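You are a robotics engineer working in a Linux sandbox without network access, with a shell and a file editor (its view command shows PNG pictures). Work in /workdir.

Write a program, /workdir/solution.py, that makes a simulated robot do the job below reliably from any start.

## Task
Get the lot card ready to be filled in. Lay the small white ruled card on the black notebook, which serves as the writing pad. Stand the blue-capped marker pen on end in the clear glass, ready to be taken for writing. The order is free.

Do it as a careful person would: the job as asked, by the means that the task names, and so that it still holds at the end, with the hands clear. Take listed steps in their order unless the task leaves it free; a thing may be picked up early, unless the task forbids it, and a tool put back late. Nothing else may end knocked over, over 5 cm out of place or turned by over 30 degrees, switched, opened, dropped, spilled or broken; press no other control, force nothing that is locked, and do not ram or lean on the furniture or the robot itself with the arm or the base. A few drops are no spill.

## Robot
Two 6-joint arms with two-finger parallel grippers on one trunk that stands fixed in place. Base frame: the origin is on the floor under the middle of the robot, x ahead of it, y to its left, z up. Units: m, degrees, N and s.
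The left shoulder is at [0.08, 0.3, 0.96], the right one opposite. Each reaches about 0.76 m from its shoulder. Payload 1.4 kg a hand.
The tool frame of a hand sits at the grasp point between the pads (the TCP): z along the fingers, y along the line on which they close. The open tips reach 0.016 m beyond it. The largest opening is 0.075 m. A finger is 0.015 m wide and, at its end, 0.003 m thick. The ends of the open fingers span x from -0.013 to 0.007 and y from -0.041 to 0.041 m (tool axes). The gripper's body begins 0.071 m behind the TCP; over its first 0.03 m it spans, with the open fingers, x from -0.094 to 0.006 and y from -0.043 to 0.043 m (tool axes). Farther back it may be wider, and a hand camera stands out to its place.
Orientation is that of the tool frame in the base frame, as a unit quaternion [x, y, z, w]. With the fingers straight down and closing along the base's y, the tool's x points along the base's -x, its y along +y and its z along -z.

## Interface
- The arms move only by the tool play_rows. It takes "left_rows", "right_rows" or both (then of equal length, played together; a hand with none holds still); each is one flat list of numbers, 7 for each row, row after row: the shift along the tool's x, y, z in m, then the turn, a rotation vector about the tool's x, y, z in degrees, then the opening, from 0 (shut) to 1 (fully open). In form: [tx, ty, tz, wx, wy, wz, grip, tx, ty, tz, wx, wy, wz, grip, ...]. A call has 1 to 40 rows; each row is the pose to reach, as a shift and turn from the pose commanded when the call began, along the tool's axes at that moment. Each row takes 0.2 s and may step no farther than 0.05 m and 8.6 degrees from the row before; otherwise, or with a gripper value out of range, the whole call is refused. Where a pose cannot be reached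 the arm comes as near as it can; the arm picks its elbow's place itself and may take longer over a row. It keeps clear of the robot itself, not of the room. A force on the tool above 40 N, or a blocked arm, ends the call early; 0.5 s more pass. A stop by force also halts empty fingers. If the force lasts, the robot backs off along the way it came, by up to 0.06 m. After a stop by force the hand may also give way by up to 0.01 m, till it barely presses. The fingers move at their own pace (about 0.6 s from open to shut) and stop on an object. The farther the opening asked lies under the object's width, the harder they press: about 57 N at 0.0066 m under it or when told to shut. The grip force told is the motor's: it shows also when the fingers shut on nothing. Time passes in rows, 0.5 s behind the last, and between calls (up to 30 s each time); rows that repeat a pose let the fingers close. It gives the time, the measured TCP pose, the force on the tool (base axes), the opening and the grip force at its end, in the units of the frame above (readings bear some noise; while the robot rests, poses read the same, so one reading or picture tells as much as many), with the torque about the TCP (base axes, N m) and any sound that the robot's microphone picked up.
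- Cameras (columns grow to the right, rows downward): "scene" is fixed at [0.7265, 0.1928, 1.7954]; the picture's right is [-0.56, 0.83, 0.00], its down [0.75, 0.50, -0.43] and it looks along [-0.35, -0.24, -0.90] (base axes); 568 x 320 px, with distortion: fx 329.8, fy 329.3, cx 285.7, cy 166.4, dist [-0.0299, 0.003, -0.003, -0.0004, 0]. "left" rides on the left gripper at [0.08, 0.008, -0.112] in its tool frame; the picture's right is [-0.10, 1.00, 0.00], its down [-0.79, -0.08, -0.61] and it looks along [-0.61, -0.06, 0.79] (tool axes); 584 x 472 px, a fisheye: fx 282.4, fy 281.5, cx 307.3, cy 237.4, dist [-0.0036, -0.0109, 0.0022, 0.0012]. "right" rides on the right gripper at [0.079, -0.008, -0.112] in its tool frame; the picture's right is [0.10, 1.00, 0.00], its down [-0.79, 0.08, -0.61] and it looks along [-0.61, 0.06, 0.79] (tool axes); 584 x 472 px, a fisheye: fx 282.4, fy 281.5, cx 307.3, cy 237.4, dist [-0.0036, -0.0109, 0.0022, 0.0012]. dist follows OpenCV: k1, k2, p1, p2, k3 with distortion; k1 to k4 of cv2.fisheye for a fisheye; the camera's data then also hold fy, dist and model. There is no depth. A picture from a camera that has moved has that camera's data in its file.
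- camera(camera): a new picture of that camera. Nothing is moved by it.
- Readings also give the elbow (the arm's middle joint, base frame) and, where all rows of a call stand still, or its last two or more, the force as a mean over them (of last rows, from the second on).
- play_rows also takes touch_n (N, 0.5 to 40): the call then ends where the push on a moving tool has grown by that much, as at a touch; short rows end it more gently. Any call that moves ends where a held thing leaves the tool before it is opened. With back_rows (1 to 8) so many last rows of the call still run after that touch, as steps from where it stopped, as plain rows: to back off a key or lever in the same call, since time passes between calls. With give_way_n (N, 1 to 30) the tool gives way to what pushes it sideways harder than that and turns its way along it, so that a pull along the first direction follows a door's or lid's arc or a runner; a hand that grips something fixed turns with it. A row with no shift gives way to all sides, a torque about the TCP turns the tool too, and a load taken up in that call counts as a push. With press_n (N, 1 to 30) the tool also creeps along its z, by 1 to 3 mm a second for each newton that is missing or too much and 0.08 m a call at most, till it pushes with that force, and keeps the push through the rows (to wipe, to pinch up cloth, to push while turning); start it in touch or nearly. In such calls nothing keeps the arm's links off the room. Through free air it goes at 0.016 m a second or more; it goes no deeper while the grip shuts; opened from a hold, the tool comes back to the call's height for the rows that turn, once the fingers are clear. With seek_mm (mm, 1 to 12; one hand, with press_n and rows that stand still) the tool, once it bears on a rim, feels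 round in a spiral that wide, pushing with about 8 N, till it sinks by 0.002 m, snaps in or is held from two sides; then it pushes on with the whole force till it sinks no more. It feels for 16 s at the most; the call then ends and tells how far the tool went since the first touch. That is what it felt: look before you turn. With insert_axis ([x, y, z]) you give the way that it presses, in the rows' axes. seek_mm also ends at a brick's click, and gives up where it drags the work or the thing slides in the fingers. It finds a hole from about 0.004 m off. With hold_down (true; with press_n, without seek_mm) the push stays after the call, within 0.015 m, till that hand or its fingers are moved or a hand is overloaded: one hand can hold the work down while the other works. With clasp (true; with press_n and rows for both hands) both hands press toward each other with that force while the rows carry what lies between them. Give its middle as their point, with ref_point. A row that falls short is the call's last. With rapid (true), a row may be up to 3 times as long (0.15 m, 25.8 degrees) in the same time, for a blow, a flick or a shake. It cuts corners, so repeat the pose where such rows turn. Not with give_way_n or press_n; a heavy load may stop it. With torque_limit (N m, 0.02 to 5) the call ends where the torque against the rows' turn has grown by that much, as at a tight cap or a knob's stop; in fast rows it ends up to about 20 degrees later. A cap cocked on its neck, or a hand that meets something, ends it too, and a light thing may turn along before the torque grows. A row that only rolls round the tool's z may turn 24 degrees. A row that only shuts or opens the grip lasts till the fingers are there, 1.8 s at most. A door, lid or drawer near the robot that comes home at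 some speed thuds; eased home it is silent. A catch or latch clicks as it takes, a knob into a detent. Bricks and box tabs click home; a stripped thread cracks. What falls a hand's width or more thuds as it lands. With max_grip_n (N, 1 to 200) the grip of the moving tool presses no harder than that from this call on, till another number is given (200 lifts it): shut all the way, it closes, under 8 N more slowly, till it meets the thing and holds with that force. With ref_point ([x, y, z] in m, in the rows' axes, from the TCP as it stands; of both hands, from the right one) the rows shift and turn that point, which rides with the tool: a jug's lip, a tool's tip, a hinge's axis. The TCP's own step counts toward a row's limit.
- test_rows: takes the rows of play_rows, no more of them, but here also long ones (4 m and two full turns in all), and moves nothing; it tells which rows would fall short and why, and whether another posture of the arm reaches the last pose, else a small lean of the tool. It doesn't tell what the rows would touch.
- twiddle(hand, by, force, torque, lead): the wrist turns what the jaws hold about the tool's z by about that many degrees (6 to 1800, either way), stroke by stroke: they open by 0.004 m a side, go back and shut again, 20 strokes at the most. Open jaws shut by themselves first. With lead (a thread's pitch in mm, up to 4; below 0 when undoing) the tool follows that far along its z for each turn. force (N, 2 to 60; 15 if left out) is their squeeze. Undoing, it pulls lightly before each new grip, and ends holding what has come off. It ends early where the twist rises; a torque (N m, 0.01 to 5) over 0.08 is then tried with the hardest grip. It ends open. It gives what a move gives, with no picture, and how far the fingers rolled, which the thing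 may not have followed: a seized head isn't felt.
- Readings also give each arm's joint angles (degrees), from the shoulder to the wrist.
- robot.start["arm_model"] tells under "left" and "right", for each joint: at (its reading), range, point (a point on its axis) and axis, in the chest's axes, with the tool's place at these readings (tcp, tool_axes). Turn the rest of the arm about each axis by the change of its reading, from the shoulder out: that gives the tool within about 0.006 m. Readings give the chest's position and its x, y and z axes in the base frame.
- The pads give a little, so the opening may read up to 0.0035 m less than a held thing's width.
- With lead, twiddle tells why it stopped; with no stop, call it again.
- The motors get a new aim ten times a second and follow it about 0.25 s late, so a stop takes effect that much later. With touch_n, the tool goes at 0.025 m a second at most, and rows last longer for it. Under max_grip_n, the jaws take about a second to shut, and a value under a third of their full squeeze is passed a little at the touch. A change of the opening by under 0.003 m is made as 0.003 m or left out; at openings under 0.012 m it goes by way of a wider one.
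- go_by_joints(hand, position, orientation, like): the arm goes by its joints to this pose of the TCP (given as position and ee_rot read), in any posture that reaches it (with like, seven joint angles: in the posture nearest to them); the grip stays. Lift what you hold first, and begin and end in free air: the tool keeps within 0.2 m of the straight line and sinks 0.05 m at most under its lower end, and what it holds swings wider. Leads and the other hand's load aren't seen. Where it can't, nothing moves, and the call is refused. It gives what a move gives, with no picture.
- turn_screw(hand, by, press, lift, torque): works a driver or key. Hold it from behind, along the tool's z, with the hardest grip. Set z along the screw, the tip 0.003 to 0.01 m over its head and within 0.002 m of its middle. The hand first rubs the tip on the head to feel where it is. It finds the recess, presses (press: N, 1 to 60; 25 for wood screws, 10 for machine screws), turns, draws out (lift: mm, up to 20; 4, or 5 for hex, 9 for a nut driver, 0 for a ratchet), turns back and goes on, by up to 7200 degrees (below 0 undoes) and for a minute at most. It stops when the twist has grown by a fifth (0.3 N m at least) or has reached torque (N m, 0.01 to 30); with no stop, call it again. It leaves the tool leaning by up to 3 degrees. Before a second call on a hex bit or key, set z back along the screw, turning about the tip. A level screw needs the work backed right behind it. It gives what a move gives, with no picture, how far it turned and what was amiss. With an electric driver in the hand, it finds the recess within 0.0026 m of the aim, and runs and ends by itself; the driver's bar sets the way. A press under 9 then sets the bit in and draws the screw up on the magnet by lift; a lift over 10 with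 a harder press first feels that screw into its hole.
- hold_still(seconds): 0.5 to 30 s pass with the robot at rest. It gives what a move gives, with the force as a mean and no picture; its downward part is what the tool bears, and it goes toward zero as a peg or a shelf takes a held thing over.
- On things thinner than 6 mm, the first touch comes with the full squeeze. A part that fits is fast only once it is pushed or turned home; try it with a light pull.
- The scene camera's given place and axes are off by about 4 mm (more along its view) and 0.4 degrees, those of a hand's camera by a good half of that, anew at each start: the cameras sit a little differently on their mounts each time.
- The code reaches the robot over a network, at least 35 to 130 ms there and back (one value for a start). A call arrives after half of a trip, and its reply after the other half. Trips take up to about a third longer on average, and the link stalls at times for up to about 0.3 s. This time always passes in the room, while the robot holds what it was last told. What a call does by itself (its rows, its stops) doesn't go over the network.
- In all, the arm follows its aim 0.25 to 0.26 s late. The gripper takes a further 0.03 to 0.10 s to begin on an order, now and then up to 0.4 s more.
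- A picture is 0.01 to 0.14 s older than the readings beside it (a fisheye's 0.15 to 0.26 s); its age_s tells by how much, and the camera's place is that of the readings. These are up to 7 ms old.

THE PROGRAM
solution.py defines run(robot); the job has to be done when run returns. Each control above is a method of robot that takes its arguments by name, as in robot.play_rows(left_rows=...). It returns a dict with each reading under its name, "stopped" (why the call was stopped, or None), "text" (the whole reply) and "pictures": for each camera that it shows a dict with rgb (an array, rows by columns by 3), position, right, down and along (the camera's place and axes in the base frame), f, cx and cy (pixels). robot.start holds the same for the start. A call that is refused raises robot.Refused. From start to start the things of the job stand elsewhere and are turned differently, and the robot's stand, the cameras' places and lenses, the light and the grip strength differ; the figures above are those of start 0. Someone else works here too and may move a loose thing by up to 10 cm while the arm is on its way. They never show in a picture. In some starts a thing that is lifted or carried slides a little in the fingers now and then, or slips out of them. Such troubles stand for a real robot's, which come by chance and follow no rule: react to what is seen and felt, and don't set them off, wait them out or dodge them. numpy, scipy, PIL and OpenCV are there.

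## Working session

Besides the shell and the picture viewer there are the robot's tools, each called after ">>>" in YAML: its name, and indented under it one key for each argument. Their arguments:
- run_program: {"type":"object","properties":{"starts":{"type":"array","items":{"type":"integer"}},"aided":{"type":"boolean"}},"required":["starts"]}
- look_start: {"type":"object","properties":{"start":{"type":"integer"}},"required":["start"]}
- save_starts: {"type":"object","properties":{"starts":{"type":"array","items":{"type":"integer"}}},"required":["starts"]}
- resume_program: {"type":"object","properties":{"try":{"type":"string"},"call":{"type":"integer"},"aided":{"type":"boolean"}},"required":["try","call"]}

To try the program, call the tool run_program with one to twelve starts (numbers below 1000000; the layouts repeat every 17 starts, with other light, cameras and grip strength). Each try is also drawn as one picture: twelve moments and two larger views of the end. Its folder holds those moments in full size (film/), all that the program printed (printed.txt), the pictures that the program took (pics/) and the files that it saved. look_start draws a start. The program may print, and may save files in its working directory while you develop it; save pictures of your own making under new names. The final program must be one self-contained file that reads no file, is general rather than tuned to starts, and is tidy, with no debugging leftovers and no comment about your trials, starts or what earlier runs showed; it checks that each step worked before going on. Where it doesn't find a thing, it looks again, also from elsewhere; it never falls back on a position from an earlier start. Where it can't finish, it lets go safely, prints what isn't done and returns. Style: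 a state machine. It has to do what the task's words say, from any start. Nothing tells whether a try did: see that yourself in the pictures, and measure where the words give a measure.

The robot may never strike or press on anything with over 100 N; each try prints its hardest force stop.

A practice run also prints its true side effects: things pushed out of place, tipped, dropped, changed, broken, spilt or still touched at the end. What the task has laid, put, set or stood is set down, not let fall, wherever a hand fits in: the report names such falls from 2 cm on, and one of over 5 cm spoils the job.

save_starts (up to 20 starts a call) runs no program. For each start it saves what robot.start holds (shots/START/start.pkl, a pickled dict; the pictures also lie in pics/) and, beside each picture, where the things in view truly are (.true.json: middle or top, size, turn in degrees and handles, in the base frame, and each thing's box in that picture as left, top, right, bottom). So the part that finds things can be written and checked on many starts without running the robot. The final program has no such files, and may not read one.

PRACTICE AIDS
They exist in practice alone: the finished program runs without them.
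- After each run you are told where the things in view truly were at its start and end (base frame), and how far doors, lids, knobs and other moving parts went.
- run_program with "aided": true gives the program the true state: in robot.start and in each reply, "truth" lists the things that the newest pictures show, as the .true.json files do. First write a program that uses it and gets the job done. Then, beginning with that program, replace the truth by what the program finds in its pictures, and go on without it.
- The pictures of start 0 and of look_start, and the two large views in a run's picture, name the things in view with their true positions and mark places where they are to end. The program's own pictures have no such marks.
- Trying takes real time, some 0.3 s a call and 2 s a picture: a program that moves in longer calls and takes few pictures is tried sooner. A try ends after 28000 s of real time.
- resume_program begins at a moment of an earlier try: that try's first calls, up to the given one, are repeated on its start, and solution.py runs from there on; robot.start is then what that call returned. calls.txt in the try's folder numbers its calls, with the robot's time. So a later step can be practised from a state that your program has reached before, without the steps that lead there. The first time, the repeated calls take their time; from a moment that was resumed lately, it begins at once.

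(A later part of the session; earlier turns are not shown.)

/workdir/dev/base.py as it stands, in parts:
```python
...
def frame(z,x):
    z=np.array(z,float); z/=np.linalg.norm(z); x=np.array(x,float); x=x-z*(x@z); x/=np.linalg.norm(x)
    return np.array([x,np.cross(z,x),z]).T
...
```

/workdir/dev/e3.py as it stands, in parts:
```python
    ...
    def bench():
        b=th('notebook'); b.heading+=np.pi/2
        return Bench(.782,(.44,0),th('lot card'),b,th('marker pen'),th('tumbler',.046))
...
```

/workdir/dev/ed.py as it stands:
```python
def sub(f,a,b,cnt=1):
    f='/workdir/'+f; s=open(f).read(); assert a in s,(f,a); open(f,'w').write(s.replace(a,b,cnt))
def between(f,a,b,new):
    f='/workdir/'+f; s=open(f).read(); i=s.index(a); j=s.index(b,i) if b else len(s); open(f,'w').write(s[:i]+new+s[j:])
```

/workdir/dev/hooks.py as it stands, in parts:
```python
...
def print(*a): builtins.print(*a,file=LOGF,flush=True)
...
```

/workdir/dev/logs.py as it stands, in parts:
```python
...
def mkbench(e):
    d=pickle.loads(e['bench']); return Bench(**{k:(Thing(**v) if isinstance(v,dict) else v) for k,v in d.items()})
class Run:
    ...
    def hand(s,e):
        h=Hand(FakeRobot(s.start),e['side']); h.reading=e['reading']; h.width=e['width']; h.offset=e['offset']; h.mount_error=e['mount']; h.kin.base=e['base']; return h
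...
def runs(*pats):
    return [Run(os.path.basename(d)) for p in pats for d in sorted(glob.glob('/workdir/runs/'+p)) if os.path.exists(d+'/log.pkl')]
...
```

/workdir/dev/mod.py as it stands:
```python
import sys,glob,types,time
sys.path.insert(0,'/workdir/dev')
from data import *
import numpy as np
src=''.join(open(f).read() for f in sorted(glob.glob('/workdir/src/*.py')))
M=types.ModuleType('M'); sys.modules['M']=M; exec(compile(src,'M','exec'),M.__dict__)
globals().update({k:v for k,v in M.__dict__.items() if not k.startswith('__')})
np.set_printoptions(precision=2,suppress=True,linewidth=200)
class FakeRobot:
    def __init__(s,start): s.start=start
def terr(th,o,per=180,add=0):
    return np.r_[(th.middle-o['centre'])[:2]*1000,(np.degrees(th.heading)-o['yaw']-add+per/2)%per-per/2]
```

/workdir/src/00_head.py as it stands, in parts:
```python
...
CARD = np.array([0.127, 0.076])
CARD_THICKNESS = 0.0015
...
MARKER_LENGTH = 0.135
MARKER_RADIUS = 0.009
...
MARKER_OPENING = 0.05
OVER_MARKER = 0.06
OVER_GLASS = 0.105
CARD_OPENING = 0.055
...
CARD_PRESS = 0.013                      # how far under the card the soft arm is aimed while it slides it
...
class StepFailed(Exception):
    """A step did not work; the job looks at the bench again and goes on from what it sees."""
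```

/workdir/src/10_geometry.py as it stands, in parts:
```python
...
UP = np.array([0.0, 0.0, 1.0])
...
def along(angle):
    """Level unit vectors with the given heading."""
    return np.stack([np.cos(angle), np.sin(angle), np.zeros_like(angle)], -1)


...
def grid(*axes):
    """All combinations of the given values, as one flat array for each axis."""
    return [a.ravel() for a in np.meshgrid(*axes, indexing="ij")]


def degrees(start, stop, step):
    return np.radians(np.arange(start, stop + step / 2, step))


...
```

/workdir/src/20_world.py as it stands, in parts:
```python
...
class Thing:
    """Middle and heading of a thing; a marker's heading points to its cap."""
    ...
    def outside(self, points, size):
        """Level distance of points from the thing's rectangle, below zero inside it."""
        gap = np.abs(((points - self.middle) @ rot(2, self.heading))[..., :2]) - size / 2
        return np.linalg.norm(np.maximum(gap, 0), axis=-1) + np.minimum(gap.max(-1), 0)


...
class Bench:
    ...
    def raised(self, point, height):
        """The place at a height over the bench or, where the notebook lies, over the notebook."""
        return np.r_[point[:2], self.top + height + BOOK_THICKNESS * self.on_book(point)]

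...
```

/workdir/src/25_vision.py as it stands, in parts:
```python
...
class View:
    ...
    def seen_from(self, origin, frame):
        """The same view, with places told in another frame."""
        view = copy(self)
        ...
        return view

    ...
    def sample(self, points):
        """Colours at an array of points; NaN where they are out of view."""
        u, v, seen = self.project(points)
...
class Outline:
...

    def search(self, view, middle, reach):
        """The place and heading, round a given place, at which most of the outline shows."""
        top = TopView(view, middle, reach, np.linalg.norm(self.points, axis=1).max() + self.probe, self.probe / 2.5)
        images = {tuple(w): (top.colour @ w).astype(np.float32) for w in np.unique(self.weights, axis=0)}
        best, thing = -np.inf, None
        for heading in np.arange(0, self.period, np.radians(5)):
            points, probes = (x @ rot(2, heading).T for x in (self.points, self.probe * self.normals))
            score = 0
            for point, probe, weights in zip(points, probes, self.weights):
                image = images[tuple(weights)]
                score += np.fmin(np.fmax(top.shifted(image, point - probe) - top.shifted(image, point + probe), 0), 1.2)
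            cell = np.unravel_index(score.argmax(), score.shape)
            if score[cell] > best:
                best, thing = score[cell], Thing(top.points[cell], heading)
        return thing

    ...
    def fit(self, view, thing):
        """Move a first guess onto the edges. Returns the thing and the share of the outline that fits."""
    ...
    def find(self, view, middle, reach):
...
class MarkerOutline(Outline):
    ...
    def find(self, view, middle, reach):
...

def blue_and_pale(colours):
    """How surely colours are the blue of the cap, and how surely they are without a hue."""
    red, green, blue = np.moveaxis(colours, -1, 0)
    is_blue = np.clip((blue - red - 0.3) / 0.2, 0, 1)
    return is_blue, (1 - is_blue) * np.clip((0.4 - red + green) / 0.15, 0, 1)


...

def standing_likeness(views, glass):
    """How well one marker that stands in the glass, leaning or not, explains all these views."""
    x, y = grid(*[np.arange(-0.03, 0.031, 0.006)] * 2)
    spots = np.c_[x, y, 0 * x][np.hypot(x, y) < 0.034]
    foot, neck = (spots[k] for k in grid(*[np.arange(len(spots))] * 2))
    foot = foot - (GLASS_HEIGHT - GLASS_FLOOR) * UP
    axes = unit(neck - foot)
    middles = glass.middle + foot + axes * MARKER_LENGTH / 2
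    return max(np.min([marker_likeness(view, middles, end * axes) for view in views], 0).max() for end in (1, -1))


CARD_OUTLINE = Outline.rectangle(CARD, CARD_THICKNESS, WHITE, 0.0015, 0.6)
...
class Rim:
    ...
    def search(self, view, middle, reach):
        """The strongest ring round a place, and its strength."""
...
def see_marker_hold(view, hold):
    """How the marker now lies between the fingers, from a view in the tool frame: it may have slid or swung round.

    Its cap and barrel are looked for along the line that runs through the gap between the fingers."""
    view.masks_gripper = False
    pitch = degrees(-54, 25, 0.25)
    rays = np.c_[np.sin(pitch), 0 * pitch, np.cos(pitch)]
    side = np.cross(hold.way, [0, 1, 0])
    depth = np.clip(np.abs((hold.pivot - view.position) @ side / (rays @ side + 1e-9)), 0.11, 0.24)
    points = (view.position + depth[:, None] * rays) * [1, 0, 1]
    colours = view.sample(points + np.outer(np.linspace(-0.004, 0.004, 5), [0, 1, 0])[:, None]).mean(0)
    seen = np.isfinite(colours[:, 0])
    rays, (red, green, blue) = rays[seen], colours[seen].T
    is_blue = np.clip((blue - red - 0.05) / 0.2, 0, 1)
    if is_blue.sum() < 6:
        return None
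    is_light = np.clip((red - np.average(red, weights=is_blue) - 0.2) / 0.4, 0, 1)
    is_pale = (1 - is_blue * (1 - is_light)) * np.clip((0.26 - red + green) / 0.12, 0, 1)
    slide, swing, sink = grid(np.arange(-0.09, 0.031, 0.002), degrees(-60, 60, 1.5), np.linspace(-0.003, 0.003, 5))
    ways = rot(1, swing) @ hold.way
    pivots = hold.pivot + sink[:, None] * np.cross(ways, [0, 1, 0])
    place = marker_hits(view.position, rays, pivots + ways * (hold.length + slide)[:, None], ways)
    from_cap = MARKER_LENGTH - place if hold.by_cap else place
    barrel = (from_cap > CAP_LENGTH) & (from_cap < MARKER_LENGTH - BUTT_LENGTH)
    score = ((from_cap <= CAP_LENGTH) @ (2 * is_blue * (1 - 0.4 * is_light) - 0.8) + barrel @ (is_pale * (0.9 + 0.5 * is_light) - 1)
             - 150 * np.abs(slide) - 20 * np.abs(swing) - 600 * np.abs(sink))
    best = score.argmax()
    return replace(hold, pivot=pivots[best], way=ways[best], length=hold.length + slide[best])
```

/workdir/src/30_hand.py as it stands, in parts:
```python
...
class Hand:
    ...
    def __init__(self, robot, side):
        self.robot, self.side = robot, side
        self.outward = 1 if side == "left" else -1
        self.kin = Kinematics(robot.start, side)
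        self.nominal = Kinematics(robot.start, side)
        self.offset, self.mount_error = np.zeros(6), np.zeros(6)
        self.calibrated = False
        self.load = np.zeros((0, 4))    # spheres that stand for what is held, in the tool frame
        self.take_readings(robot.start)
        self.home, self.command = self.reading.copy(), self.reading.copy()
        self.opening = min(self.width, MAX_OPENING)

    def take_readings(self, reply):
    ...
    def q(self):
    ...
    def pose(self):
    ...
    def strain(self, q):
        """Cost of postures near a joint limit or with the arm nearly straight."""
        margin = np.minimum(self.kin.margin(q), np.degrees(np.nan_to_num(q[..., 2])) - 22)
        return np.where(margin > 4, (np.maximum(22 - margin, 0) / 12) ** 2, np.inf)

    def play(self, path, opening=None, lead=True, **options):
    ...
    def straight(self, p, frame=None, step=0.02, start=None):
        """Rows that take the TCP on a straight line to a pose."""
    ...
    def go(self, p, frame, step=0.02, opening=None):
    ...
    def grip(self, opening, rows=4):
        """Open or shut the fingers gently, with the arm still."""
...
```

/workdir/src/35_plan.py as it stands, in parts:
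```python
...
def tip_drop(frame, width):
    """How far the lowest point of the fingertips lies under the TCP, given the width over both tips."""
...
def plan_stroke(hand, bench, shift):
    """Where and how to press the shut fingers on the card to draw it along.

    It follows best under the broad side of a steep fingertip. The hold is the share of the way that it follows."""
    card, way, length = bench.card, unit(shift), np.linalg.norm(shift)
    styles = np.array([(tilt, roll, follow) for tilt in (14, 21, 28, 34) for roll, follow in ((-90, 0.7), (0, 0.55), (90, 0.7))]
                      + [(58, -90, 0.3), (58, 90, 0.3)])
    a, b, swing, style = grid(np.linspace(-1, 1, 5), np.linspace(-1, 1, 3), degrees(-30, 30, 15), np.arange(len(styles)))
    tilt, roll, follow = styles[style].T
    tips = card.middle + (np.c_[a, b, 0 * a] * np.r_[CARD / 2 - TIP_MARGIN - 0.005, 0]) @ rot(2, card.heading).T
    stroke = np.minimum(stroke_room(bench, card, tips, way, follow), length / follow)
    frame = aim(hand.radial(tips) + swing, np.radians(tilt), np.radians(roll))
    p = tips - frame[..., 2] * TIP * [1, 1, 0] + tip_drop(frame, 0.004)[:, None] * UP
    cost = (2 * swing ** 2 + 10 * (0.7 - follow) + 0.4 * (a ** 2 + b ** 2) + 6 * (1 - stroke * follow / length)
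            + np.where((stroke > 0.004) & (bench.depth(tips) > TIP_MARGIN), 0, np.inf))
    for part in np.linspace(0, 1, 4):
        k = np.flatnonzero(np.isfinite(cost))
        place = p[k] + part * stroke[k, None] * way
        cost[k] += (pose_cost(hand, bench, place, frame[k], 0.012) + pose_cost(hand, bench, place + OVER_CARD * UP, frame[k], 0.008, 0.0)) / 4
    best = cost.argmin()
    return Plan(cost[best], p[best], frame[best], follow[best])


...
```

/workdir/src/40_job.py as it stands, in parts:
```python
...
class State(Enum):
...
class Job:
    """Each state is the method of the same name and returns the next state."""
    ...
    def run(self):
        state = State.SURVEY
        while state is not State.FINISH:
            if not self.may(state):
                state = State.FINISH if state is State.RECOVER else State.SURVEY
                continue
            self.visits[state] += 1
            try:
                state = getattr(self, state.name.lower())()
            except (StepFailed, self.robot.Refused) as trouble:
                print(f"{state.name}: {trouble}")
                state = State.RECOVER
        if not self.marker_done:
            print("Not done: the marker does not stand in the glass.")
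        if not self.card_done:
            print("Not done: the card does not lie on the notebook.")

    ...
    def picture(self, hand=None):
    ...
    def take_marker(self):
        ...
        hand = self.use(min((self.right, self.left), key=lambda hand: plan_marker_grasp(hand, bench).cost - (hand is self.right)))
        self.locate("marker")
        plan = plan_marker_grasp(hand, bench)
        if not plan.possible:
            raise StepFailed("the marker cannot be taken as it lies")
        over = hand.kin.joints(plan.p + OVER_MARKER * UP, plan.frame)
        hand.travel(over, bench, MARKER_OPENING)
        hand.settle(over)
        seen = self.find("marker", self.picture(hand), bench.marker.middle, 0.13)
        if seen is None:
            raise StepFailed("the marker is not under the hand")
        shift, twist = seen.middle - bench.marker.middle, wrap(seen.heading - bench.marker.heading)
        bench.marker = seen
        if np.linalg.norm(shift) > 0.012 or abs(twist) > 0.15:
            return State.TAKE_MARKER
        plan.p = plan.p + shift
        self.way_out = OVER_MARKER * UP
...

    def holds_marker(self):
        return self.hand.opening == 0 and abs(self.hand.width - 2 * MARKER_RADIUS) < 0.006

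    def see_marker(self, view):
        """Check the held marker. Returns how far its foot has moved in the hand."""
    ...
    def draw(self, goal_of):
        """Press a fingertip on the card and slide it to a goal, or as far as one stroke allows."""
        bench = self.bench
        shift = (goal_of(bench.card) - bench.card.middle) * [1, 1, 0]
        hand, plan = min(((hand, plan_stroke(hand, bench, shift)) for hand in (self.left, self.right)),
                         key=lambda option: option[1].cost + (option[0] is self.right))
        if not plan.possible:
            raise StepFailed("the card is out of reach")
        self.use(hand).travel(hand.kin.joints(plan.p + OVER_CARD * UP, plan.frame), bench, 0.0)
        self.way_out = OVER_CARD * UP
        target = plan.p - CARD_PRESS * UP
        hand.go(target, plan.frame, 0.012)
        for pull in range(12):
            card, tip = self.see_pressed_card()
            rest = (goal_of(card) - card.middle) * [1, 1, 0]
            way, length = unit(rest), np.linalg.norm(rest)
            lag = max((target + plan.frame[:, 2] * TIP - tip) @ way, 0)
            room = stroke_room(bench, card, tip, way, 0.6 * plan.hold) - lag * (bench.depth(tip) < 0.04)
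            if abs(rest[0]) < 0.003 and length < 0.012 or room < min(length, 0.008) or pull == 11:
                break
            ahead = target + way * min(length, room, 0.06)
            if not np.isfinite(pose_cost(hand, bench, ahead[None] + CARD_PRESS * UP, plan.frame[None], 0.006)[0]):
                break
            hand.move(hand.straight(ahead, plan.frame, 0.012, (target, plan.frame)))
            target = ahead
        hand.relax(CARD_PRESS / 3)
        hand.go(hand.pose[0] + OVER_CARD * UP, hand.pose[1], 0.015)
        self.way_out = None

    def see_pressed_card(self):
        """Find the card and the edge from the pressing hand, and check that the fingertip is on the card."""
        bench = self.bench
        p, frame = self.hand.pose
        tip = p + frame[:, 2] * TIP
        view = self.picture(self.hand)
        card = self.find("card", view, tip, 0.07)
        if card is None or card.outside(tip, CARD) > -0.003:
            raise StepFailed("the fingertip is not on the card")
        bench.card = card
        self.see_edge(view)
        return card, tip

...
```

View /workdir/v/a.png

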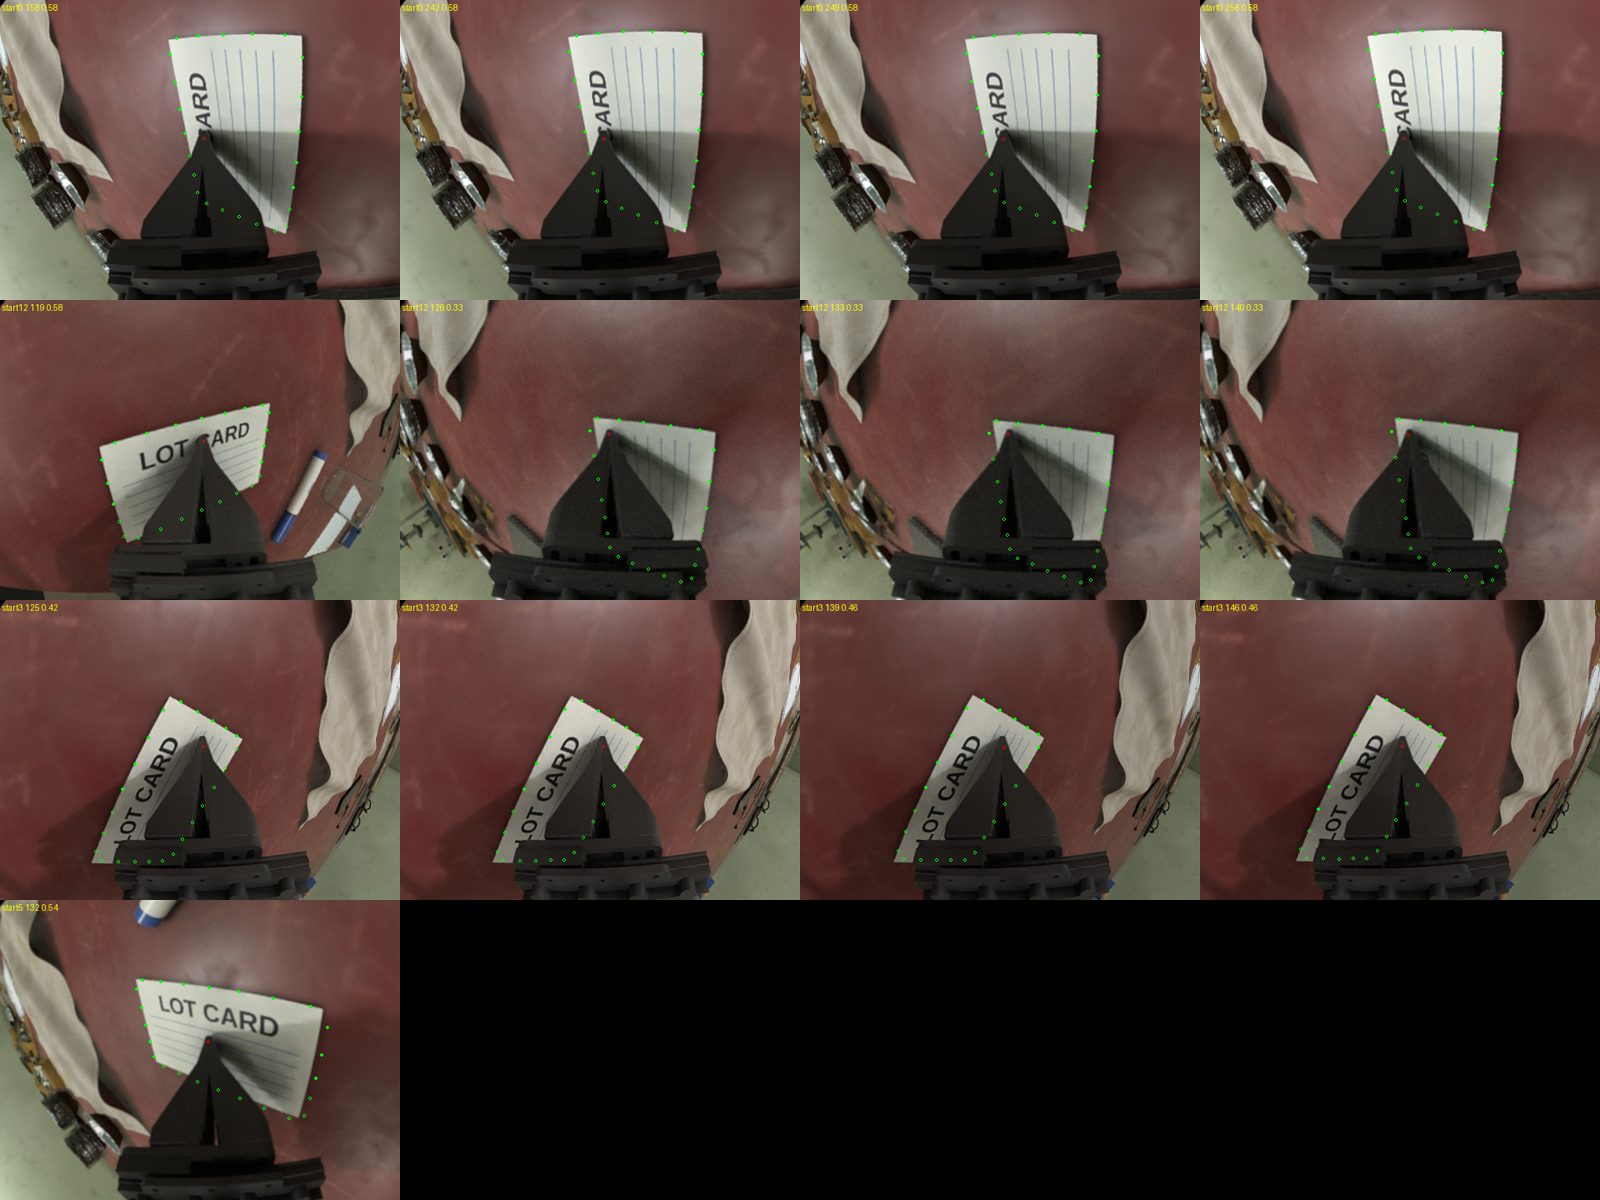

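```bash
cd /workdir && ls runs/018_start12; grep -v 'SLIDE_CARD\|pressed' runs/018_start12/printed.txt | sed -n 1,75p | cut -c1-170
```

```text
calls.txt
film
film.png
log.pkl
pics
printed.txt
solution.py
SURVEY t=0 call 0 c- b- m- g-
CALIBRATE t=6 call 3 c[ 5 -2] b[6 2] m[ 6 -4] g[ 4 -3]
    shift [ 5.3 -1.8  5.7]
SURVEY t=27 call 13 c[ 5 -2] b[6 2] m[ 6 -4] g[ 4 -3]
CALIBRATE t=27 call 14 c[ 5 -1] b[6 0] m[ 5 -2] g[ 3 -1]
    shift [ 5.2 -1.3  5.7]
SURVEY t=48 call 24 c[ 5 -1] b[6 0] m[ 5 -2] g[ 3 -1]
INSPECT_GLASS t=48 call 25 c[ 5 -1] b[6 0] m[ 5 -2] g[ 3 -1]
    standing 1 0.00
TAKE_MARKER t=53 call 27 c[ 5 -1] b[6 0] m[ 5 -2] g[  7 -10]
TAKE_MARKER t=62 call 33 c[ 5 -1] b[6 0] m[23 -5] g[  7 -10]
TAKE_MARKER t=68 call 39 c[ 5 -1] b[6 0] m[25 -1] g[  7 -10]
TAKE_MARKER t=75 call 46 c[ 5 -1] b[6 0] m[24 -1] g[  7 -10]
TAKE_MARKER t=82 call 53 c[ 5 -1] b[6 0] m[27 -1] g[  7 -10]
TAKE_MARKER t=88 call 59 c[ 5 -1] b[6 0] m[25 -1] g[  7 -10]
TAKE_MARKER t=92 call 63 c[ 5 -1] b[6 0] m[26 -3] g[  7 -10]
TAKE_MARKER t=99 call 70 c[ 5 -1] b[6 0] m[25 -2] g[  7 -10]
TAKE_MARKER t=109 call 77 c[ 5 -1] b[6 0] m[28 -3] g[  7 -10]
TAKE_MARKER t=115 call 83 c[ 5 -1] b[6 0] m[27 -3] g[  7 -10]
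    [held marker pen t=125.4] [-27.1   3.7  33.9] tilt 1
    hold mid [-12.1  -0.   76.1] ang -10 cap moved 88.6
STAND_MARKER t=125 call 91 c[ 5 -1] b[6 0] m- g[  7 -10]
STAND_MARKER: the glass is out of reach with this hold
RECOVER t=125 call 91 c[ 5 -1] b[6 0] m- g[  7 -10]
    [held marker pen t=130.1] [-29.9   3.3  30.7] tilt 1
SURVEY t=135 call 95 c[ 5 -1] b[6 0] m- g[  7 -10]
INSPECT_GLASS t=139 call 97 c[ 5 -1] b[6 0] m[ 6 -3] g[ 3 -1]
    standing 1 0.00
TAKE_MARKER t=143 call 99 c[ 5 -1] b[6 0] m[ 6 -3] g[ 4 -9]
TAKE_MARKER: the marker is not under the hand
RECOVER t=148 call 104 c[ 5 -1] b[6 0] m[ 1 -5] g[ 4 -9]
SURVEY t=148 call 104 c[ 5 -1] b[6 0] m[ 1 -5] g[ 4 -9]
INSPECT_GLASS t=152 call 106 c[ 5 -1] b[6 0] m[ 6 -3] g[ 3 -1]
    standing 1 0.00
TAKE_MARKER t=156 call 108 c[ 5 -1] b[6 0] m[ 6 -3] g[ 4 -9]
TAKE_MARKER: the marker is not under the hand
RECOVER t=165 call 114 c[ 5 -1] b[6 0] m[ 7 -8] g[ 4 -9]
SURVEY t=165 call 114 c[ 5 -1] b[6 0] m[ 7 -8] g[ 4 -9]
RECOVER t=178 call 119 c[2 0] b[6 0] m[ 6 -3] g[ 3 -1]
SURVEY t=181 call 121 c[1 1] b[6 0] m[ 6 -3] g[ 3 -1]
RECOVER t=196 call 126 c[ 4 -2] b[6 0] m[ 6 -3] g[ 3 -1]
SURVEY t=199 call 128 c[ 3 -2] b[6 0] m[ 6 -3] g[ 3 -1]
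RECOVER t=215 call 133 c[ 4 -1] b[6 0] m[ 6 -3] g[ 3 -1]
SURVEY t=217 call 135 c[ 4 -1] b[6 0] m[ 6 -3] g[ 3 -1]
RECOVER t=233 call 140 c[ 5 -2] b[6 0] m[ 6 -3] g[ 3 -1]
SURVEY t=236 call 142 c[ 4 -2] b[6 0] m[ 6 -3] g[ 3 -1]
RECOVER t=251 call 147 c[ 5 -1] b[6 1] m[ 6 -3] g[ 3 -1]
SURVEY t=254 call 149 c[ 4 -1] b[6 1] m[ 6 -3] g[ 3 -1]
RECOVER t=269 call 154 c[ 4 -2] b[6 0] m[ 6 -3] g[ 3 -1]
SURVEY t=272 call 156 c[ 3 -2] b[6 0] m[ 6 -3] g[ 3 -1]
RECOVER t=288 call 161 c[ 4 -1] b[6 0] m[ 6 -3] g[ 3 -1]
SURVEY t=290 call 163 c[ 4 -1] b[6 0] m[ 6 -3] g[ 3 -1]
RECOVER t=306 call 168 c[ 5 -1] b[6 0] m[ 6 -3] g[ 3 -1]
SURVEY t=309 call 170 c[ 4 -2] b[6 0] m[ 6 -3] g[ 3 -1]
RECOVER t=324 call 175 c[ 5 -2] b[6 0] m[ 6 -3] g[ 3 -1]
SURVEY t=327 call 177 c[ 5 -2] b[6 0] m[ 6 -3] g[ 3 -1]
RECOVER t=343 call 182 c[ 5 -1] b[6 0] m[ 6 -3] g[ 3 -1]
SURVEY t=346 call 184 c[ 5 -1] b[6 0] m[ 6 -3] g[ 3 -1]
RECOVER t=361 call 189 c[ 3 -3] b[6 0] m[ 6 -3] g[ 3 -1]
SURVEY t=364 call 191 c[ 2 -3] b[6 0] m[ 6 -3] g[ 3 -1]
RECOVER t=379 call 196 c[3 0] b[6 0] m[ 6 -3] g[ 3 -1]
SURVEY t=382 call 198 c[3 0] b[6 0] m[ 6 -3] g[ 3 -1]
RECOVER t=397 call 203 c[1 1] b[6 0] m[ 6 -3] g[ 3 -1]
SURVEY t=400 call 205 c[1 1] b[6 0] m[ 6 -3] g[ 3 -1]
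RECOVER t=435 call 221 c[-2  1] b[6 0] m[ 6 -3] g[ 3 -1]
SURVEY t=438 call 223 c[-2  1] b[6 0] m[ 6 -3] g[ 3 -1]
TAKE_CARD t=458 call 234 c[ 1 -3] b[6 0] m[ 6 -3] g[ 3 -1]
    [moved lot card t=472.6] [1. 0. 8.] to [516. -60. 791.] -49.0 8 tcp dist 50
    [held lot card t=476.6] [-12.    0.1  48.1] tilt 20
    hold mid [-11.9   0.   48.7] moved 2.6
LAY_CARD t=477 call 243 c[-42   0] b[6 0] m[ 6 -3] g[ 3 -1]
    hold mid [-9.   0.  53.2] moved 5.3
    [moved lot card t=489.2] [ -8.   8. -31.] to [631. 232. 796.] -15.0 0 tcp dist 84
SURVEY t=491 call 250 c[-113 -294] b[7 2] m[ 6 -3] g[ 3 -1]
CENTRE_CARD t=495 call 252 c[6 0] b[6 1] m[ 6 -3] g[ 3 -1]
```

```bash
cd /workdir/dev && python t_plan.py | cut -c1-220
```

```text
0 5.0 0.5 butt ang 90 bank -15 [ 25  24 140 -62 154  11] lean 5 0.1s | card [0.61 0.03] -> [0.46 0.06] True 1.4 dip 16 hd 15 [ 56  53 114 -36 155 -51] slide [('2.2', np.float64(0.7)), ('2.2', np.float64(0.7))] lay 40 0.2
1 3.0 0.0 cap ang 50 bank 0 [ 18  43  72  16 104  12] lean 0 0.1s | card [0.48 0.04] -> [0.46 0.02] True 2.2 dip 16 hd 10 [ 59  55 110 -37 154 -55] slide [('0.4', np.float64(0.7)), ('0.4', np.float64(0.7))] lay 50 0.3s
2 2.0 0.0 butt ang -65 bank 0 [-28  53  75  47  25  95] lean 0 0.1s | card [0.56 0.13] -> [0.47 0.08] True 1.2 dip 16 hd 15 [ 55  52 118 -40 155 -52] slide [('0.1', np.float64(0.7)), ('0.6', np.float64(0.7))] lay 0 0.2s
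3 4.4 0.3 cap ang -70 bank -20 [ 12  52  80  39 160 -99] lean 0 0.1s | card [0.59 0.02] -> [ 0.47 -0.  ] True 1.2 dip 16 hd 10 [ 60  58 103 -30 155 -52] slide [('0.4', np.float64(0.7)), ('0.4', np.float64(0.7))] lay 50 0
4 0.1 0.0 cap ang -55 bank 0 [-32  41  90  45  35  96] lean 0 0.1s | card [0.57 0.1 ] -> [0.46 0.2 ] True 1.3 dip 12 hd 25 [ 45  53 132 -63 157 -60] slide [('1.5', np.float64(0.7)), ('1.7', np.float64(0.7))] lay 35 0.2s
5 0.7 0.7 cap ang -65 bank 0 [-22  65  51  50  26  98] lean 6 0.1s | card [ 0.61 -0.05] -> [ 0.47 -0.02] True 1.8 dip 16 hd 10 [ 61  57 103 -30 155 -52] slide [('1.2', np.float64(0.7)), ('0.5', np.float64(0.7))] lay -10 
6 0.6 0.6 cap ang -65 bank 0 [-15  59  63  47  25 101] lean 0 0.1s | card [0.54 0.05] -> [ 0.47 -0.  ] True 1.2 dip 16 hd 10 [ 60  58 103 -30 155 -52] slide [('0.1', np.float64(0.7)), ('0.1', np.float64(0.7))] lay -20 0.
7 2.0 0.0 butt ang -65 bank 0 [ 17  53  75  47 155 -96] lean 0 0.1s | card [0.53 0.07] -> [0.46 0.02] True 2.2 dip 16 hd 10 [ 59  55 110 -37 154 -55] slide [('1.1', np.float64(0.7)), ('1.1', np.float64(0.7))] lay -15 0.3
8 2.9 0.0 butt ang -65 bank -10 [-18  48  84  45  25  94] lean 0 0.1s | card [0.61 0.03] -> [ 0.51 -0.02] True 0.9 dip 8 hd 0 [ 55  65 105 -66 144 -79] slide [('1.3', np.float64(0.7)), ('1.3', np.float64(0.7))] lay 10 0.
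9 0.2 0.0 cap ang 65 bank -5 [ 20  29  98  42 154  77] lean 0 0.1s | card [0.62 0.06] -> [0.47 0.12] True 1.1 dip 12 hd 20 [ 53  54 122 -51 159 -56] slide [('0.4', np.float64(0.7)), ('1.5', np.float64(0.7))] lay -10 0.2s
10 0.8 0.8 cap ang -60 bank 0 [-21  61  57  49  31  98] lean 6 0.1s | card [0.62 0.07] -> [0.47 0.1 ] True 1.2 dip 16 hd 15 [ 53  52 122 -46 153 -56] slide [('0.4', np.float64(0.7)), ('1.7', np.float64(0.7))] lay 60 0.2s
11 2.1 0.0 butt ang -55 bank 0 [-24  39  93  47  35  91] lean 0 0.1s | card [0.59 0.13] -> [0.47 0.18] True 1.1 dip 12 hd 25 [ 47  52 130 -57 159 -57] slide [('1.1', np.float64(0.7)), ('2.3', np.float64(0.7))] lay 0 0.2s
12 10.9 10.8 cap ang -50 bank 0 [  14   71   44   38  153 -114] lean 17 0.1s | card [ 0.62 -0.04] -> [ 0.51 -0.06] True 0.3 dip 8 hd -5 [ 58  68  97 -62 142 -80] slide [('1.8', np.float64(0.7)), ('0.9', np.float64(0.7))]
13 2.4 0.4 butt ang -60 bank 0 [-20  54  70  48  30 100] lean 0 0.1s | card [0.53 0.05] -> [0.47 0.06] True 1.8 dip 16 hd 15 [ 55  53 118 -41 155 -53] slide [('0.1', np.float64(0.7)), ('0.1', np.float64(0.7))] lay 40 0.2
14 1.5 0.0 cap ang 90 bank -10 [ 25  50  99 -59 155   0] lean 0 0.1s | card [0.59 0.1 ] -> [0.51 0.1 ] True 0.4 dip 8 hd 15 [ 49  62 116 -70 153 -74] slide [('0.4', np.float64(0.7)), ('1.7', np.float64(0.7))] lay 30 0.2s
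15 0.2 0.2 cap ang -65 bank 0 [-16  59  64  49  25  99] lean 0 0.1s | card [0.61 0.18] -> [0.47 0.12] True 1.4 dip 12 hd 20 [ 53  54 122 -51 159 -56] slide [('0.4', np.float64(0.7)), ('9.1', np.float64(0.3))] lay 60 0.2s
16 1.0 0.0 cap ang 90 bank 5 [  9  45 109 -64 154   0] lean 0 0.1s | card [0.49 0.08] -> [0.46 0.08] True 2.2 dip 16 hd 15 [ 54  52 119 -42 154 -54] slide [('0.4', np.float64(0.7)), ('0.4', np.float64(0.7))] lay 20 0.3s
```

```bash
cd /workdir && PYTHONPATH=dev python - <<'E'
from ed import *
V='src/25_vision.py'
sub(V,'''    if is_blue.sum() < 6:
        return None''','''    if is_blue.sum() < 6:
        return hold''')
sub(V,'''             - 150 * np.abs(slide) - 20 * np.abs(swing) - 600 * np.abs(sink))''','''             - 150 * np.abs(slide) - 20 * np.abs(swing) - 3 * (np.abs(swing) > 0.01) - 600 * np.abs(sink))''')
# outline search with a limited heading
sub(V,'''    def search(self, view, middle, reach):
        """The place and heading, round a given place, at which most of the outline shows."""''','''    def search(self, view, middle, reach, headings=None):
        """The place and heading, round a given place, at which most of the outline shows."""''')
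sub(V,'''        for heading in np.arange(0, self.period, np.radians(5)):''','''        for heading in np.arange(0, self.period, np.radians(5)) if headings is None else headings:''')
between(V,'def blue_and_pale','def standing_likeness','''MARKS = MARKER_LENGTH * np.array([0.23, 0.32, 0.41, -0.36, -0.26, -0.16, -0.06, 0.04])   # three on the cap, five on the barrel


def marker_marks(view, middles, axes):
    """For several guesses at the marker's middle and axis: how far each mark has its colour; NaN if it is hidden."""
    red, green, blue = np.moveaxis(view.sample(middles[:, None] + MARKS[:, None] * axes[:, None]), -1, 0)
    is_blue = np.clip((blue - red - 0.3) / 0.2, 0, 1)
    is_pale = (1 - is_blue) * np.clip((0.4 - red + green) / 0.15, 0, 1)
    is_dark = green < green[:, :3].min(1, keepdims=True) + 0.3
    return np.c_[is_blue[:, :3], (is_pale * ~is_dark)[:, 3:]]


def marker_likeness(view, middles, axes):
    """How far both cap and barrel show at each of the guesses, from 0 to 1."""
    marks = np.nan_to_num(marker_marks(view, middles, axes))
    return np.minimum(marks[:, :3].mean(1), marks[:, 3:].mean(1))


def marker_stays(view, marker):
    """Whether what the fingers leave in view of the lying marker is about where it was."""
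    x, y = grid(*[np.linspace(-0.012, 0.012, 9)] * 2)
    marks = marker_marks(view, marker.middle + np.c_[x, y, 0 * x], along(marker.heading + 0 * x))
    return np.nansum(2 * marks - 1, 1).max() > 0.5 * np.median(np.isfinite(marks).sum(1))


''')
J='src/40_job.py'
between(J,'''        seen = self.find("marker", self.picture(hand), bench.marker.middle, 0.13)''','    def holds_marker','''        if not marker_stays(self.picture(hand), bench.marker):
            return State.TAKE_MARKER
        self.way_out = OVER_MARKER * UP
        hand.go(plan.p - MARKER_PRESS * UP, plan.frame, 0.015)
        open_drop = tip_drop(plan.frame, MARKER_OPENING) - tip_drop(plan.frame, 2 * MARKER_RADIUS)
        if hand.pose[0][2] > plan.p[2] + open_drop + 0.011:
            raise StepFailed("a finger came down on something")
        hand.grip(0.0)
        if not self.holds_marker():
            raise StepFailed("the fingers missed the marker")
        hold = see_marker_hold(self.picture(hand).seen_from(*hand.pose), plan.hold)
        if not -0.018 < hold.length - plan.hold.length < 0.014:
            raise StepFailed("the fingers are not at the end of the marker")
        self.grasp, bench.marker = replace(plan, hold=replace(plan.hold, length=hold.length)), None
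        hand.go(plan.p + OVER_MARKER * UP, plan.frame)
        self.way_out = None
        self.see_marker(self.picture(hand))
        return State.STAND_MARKER

''')
sub('src/00_head.py','''OVER_MARKER = 0.06
''','''MARKER_PRESS = 0.006                    # how far under the bench the soft arm is aimed as it takes the marker
OVER_MARKER = 0.06
''')
sub(J,'''            ahead = target + way * min(length, room, 0.06)
''','''            target[2] = hand.pose[0][2] - CARD_PRESS
            ahead = target + way * min(length, room, 0.06)
''')
between(J,'''        view = self.picture(self.hand)
        card = self.find("card", view, tip, 0.07)''','''        bench.card = card
        self.see_edge''','''        level = bench.raised(tip, CARD_THICKNESS)
        view = self.picture(self.hand)
        view.position = view.position + (level[2] - p[2] + tip_drop(frame, 0.004)) * UP
        guess = CARD_OUTLINE.search(view, level, 0.07, bench.card.heading + degrees(-30, 30, 5))
        card, share = CARD_OUTLINE.fit(view, guess)
        if share < 0.28 or card.outside(tip, CARD) > -0.003:
            raise StepFailed("the fingertip is not on the card")
''')
P='src/35_plan.py'
sub(P,'''    cost = (2 * swing ** 2 + 10 * (0.7 - follow) + 0.4 * (a ** 2 + b ** 2) + 6 * (1 - stroke * follow / length)
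''','''    hidden = np.maximum(((tips - card.middle) * frame[..., 0]).sum(1), 0)
    cost = (2 * swing ** 2 + 10 * (0.7 - follow) + 0.4 * (a ** 2 + b ** 2) + 6 * (1 - stroke * follow / length) + 20 * hidden
''')
H='src/30_hand.py'
sub(H,'''        self.take_readings(robot.start)
        self.home,''','''        self.misses = []                # postures in which a step has failed
        self.take_readings(robot.start)
        self.home,''')
sub(H,'''        """Cost of postures near a joint limit or with the arm nearly straight."""
        margin = np.minimum(self.kin.margin(q), np.degrees(np.nan_to_num(q[..., 2])) - 22)
        return np.where(margin > 4, (np.maximum(22 - margin, 0) / 12) ** 2, np.inf)
''','''        """Cost of postures near a joint limit, with the arm nearly straight, or like ones that have failed."""
        margin = np.minimum(self.kin.margin(q), np.degrees(np.nan_to_num(q[..., 2])) - 22)
        tried = sum(0.3 * np.exp(-((q - miss) ** 2).sum(-1) / 0.3 ** 2) for miss in self.misses)
        return np.where(margin > 4, (np.maximum(22 - margin, 0) / 12) ** 2 + tried, np.inf)
''')
sub(J,'''                print(f"{state.name}: {trouble}")
''','''                print(f"{state.name}: {trouble}")
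                self.hand.misses.append(self.hand.q)
''')
open('dev/hooks.py','a').write('''
_lm=Job.lower_marker
def _lower(j,plan,shaft):
    r=_lm(j,plan,shaft); T=j.robot.T
    if 'tumbler' in T: print('    lowered',r,'reached %.0f'%(1000*(j.hand.pose[0]-plan.p)@shaft),'marker-glass',(np.array(T['marker pen']['centre'])-T['tumbler']['centre'])*1000,'tilt',T['marker pen']['tilt'],'lean %.0f'%np.degrees(np.arccos(min(shaft[2],1))))
    return r
Job.lower_marker=_lower
''')
E
grep -n "blue_and_pale" src/*.py; ./b.sh dev/hooks.py; cat > dev/t_hover.py <<'E'
from logs import *
for r in runs(*sys.argv[1:]):
    for k,e in enumerate(r.log):
        if e['state']=='TAKE_MARKER' and e['cam']!='scene' and not e['hold'] and abs(e['width']-.05)<.003:
            v=r.view(e); h=r.hand(e); p,R=h.pose; b=mkbench(e)
            if p[2]>b.top+.085 or not b.marker: continue
            m=b.marker
            print(r.name,e['n'],(m.middle-r.shift-e['T']['marker pen']['centre'])[:2]*1000,marker_stays(v,m),[int(marker_stays(v,Thing(m.middle+d*along(m.heading+a),m.heading))) for d in (.03,.05) for a in degrees(0,270,90)],np.isfinite(marker_marks(v,m.middle[None],along(m.heading)[None])).sum())
E
cd dev; python t_hover.py '013*' '018*'
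```

```text
013_start0 36 [-3.76 -2.36] True [1, 0, 0, 0, 1, 0, 0, 0] 8
013_start3 31 [-1.19  0.09] True [1, 0, 1, 0, 0, 0, 0, 0] 8
018_start0 37 [-3.5 -2. ] True [1, 0, 0, 0, 1, 0, 0, 0] 8
018_start0 54 [-1.56 -2.15] True [0, 0, 1, 0, 0, 0, 0, 0] 8
018_start0 140 [-1.74 -2.72] True [1, 0, 0, 0, 1, 0, 0, 0] 8
018_start0 182 [46.01  0.29] False [0, 0, 0, 0, 0, 0, 0, 0] 8
018_start0 186 [-3.25 -4.  ] True [1, 0, 1, 0, 0, 0, 0, 0] 8
018_start0 194 [-2.67 -4.11] True [1, 0, 1, 0, 0, 0, 0, 0] 8
018_start0 204 [-2.98 -4.05] True [1, 0, 1, 0, 0, 0, 0, 0] 8
018_start0 212 [-2.91 -4.28] True [1, 0, 1, 0, 0, 0, 0, 0] 8
018_start0 221 [-2.86 -4.05] True [1, 0, 1, 0, 0, 0, 0, 0] 8
018_start0 229 [-2.68 -4.08] True [1, 0, 1, 0, 0, 0, 0, 0] 8
018_start0 237 [-2.98 -3.99] True [1, 0, 1, 0, 0, 0, 0, 0] 8
018_start12 33 [ 1.22 -6.2 ] True [0, 0, 1, 0, 0, 0, 0, 0] 8
018_start12 39 [-2.87 -3.81] True [0, 0, 1, 0, 0, 0, 1, 0] 8
018_start12 46 [ 2.27 -3.45] True [1, 0, 1, 0, 0, 0, 0, 0] 8
018_start12 53 [-3.19 -3.48] True [0, 0, 1, 0, 0, 0, 1, 0] 8
018_start12 59 [ 3.2  -2.86] True [0, 0, 1, 0, 0, 0, 1, 0] 8
018_start12 63 [ 2.18 -3.48] True [1, 0, 1, 0, 0, 0, 0, 0] 8
018_start12 70 [ 1.45 -3.2 ] True [1, 0, 1, 0, 0, 0, 0, 0] 8
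018_start12 77 [ 0.57 -5.71] True [0, 0, 1, 0, 0, 0, 1, 0] 8
018_start12 83 [ 2.54 -3.32] True [0, 0, 1, 0, 0, 0, 1, 0] 8
018_start12 87 [ 2.1  -3.29] True [1, 0, 1, 0, 0, 0, 0, 0] 8
018_start12 104 [-4.52 -4.12] True [0, 0, 1, 0, 0, 0, 1, 0] 8
018_start12 114 [ 1.55 -6.79] True [1, 0, 1, 0, 0, 0, 0, 0] 8
018_start3 31 [-1.04 -0.56] True [1, 0, 1, 0, 0, 0, 0, 0] 8
018_start3 45 [-1.29  0.78] True [1, 0, 1, 0, 0, 0, 0, 0] 8
018_start3 93 [-1.2   0.82] True [1, 0, 1, 0, 0, 0, 0, 0] 8
018_start5 31 [ 0.95 -0.57] True [1, 0, 1, 0, 0, 0, 0, 0] 8
018_start5 40 [1.   0.07] True [1, 0, 1, 0, 0, 0, 0, 0] 8
018_start5 48 [ 0.99 -0.36] True [1, 0, 1, 0, 0, 0, 0, 0] 8
018_start5 57 [ 1.69 -0.29] True [1, 0, 1, 0, 0, 0, 0, 0] 8
018_start5 67 [ 1.16 -0.36] True [1, 0, 1, 0, 0, 0, 0, 0] 8
018_start5 75 [ 0.96 -0.08] True [1, 0, 1, 0, 0, 0, 0, 0] 8
018_start5 83 [ 0.96 -0.31] True [1, 0, 1, 0, 0, 0, 0, 0] 8
018_start5 92 [1.   0.33] True [1, 0, 1, 0, 0, 0, 0, 0] 8
018_start5 100 [ 1.44 -0.21] True [1, 0, 1, 0, 0, 0, 0, 0] 8
018_start5 108 [ 1.1  -0.34] True [1, 0, 1, 0, 0, 0, 0, 0] 8
018_start5 118 [2.06 0.65] True [1, 0, 1, 0, 0, 0, 0, 0] 8
018_start5 127 [1.23 0.06] True [1, 0, 1, 0, 0, 0, 0, 0] 8
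```

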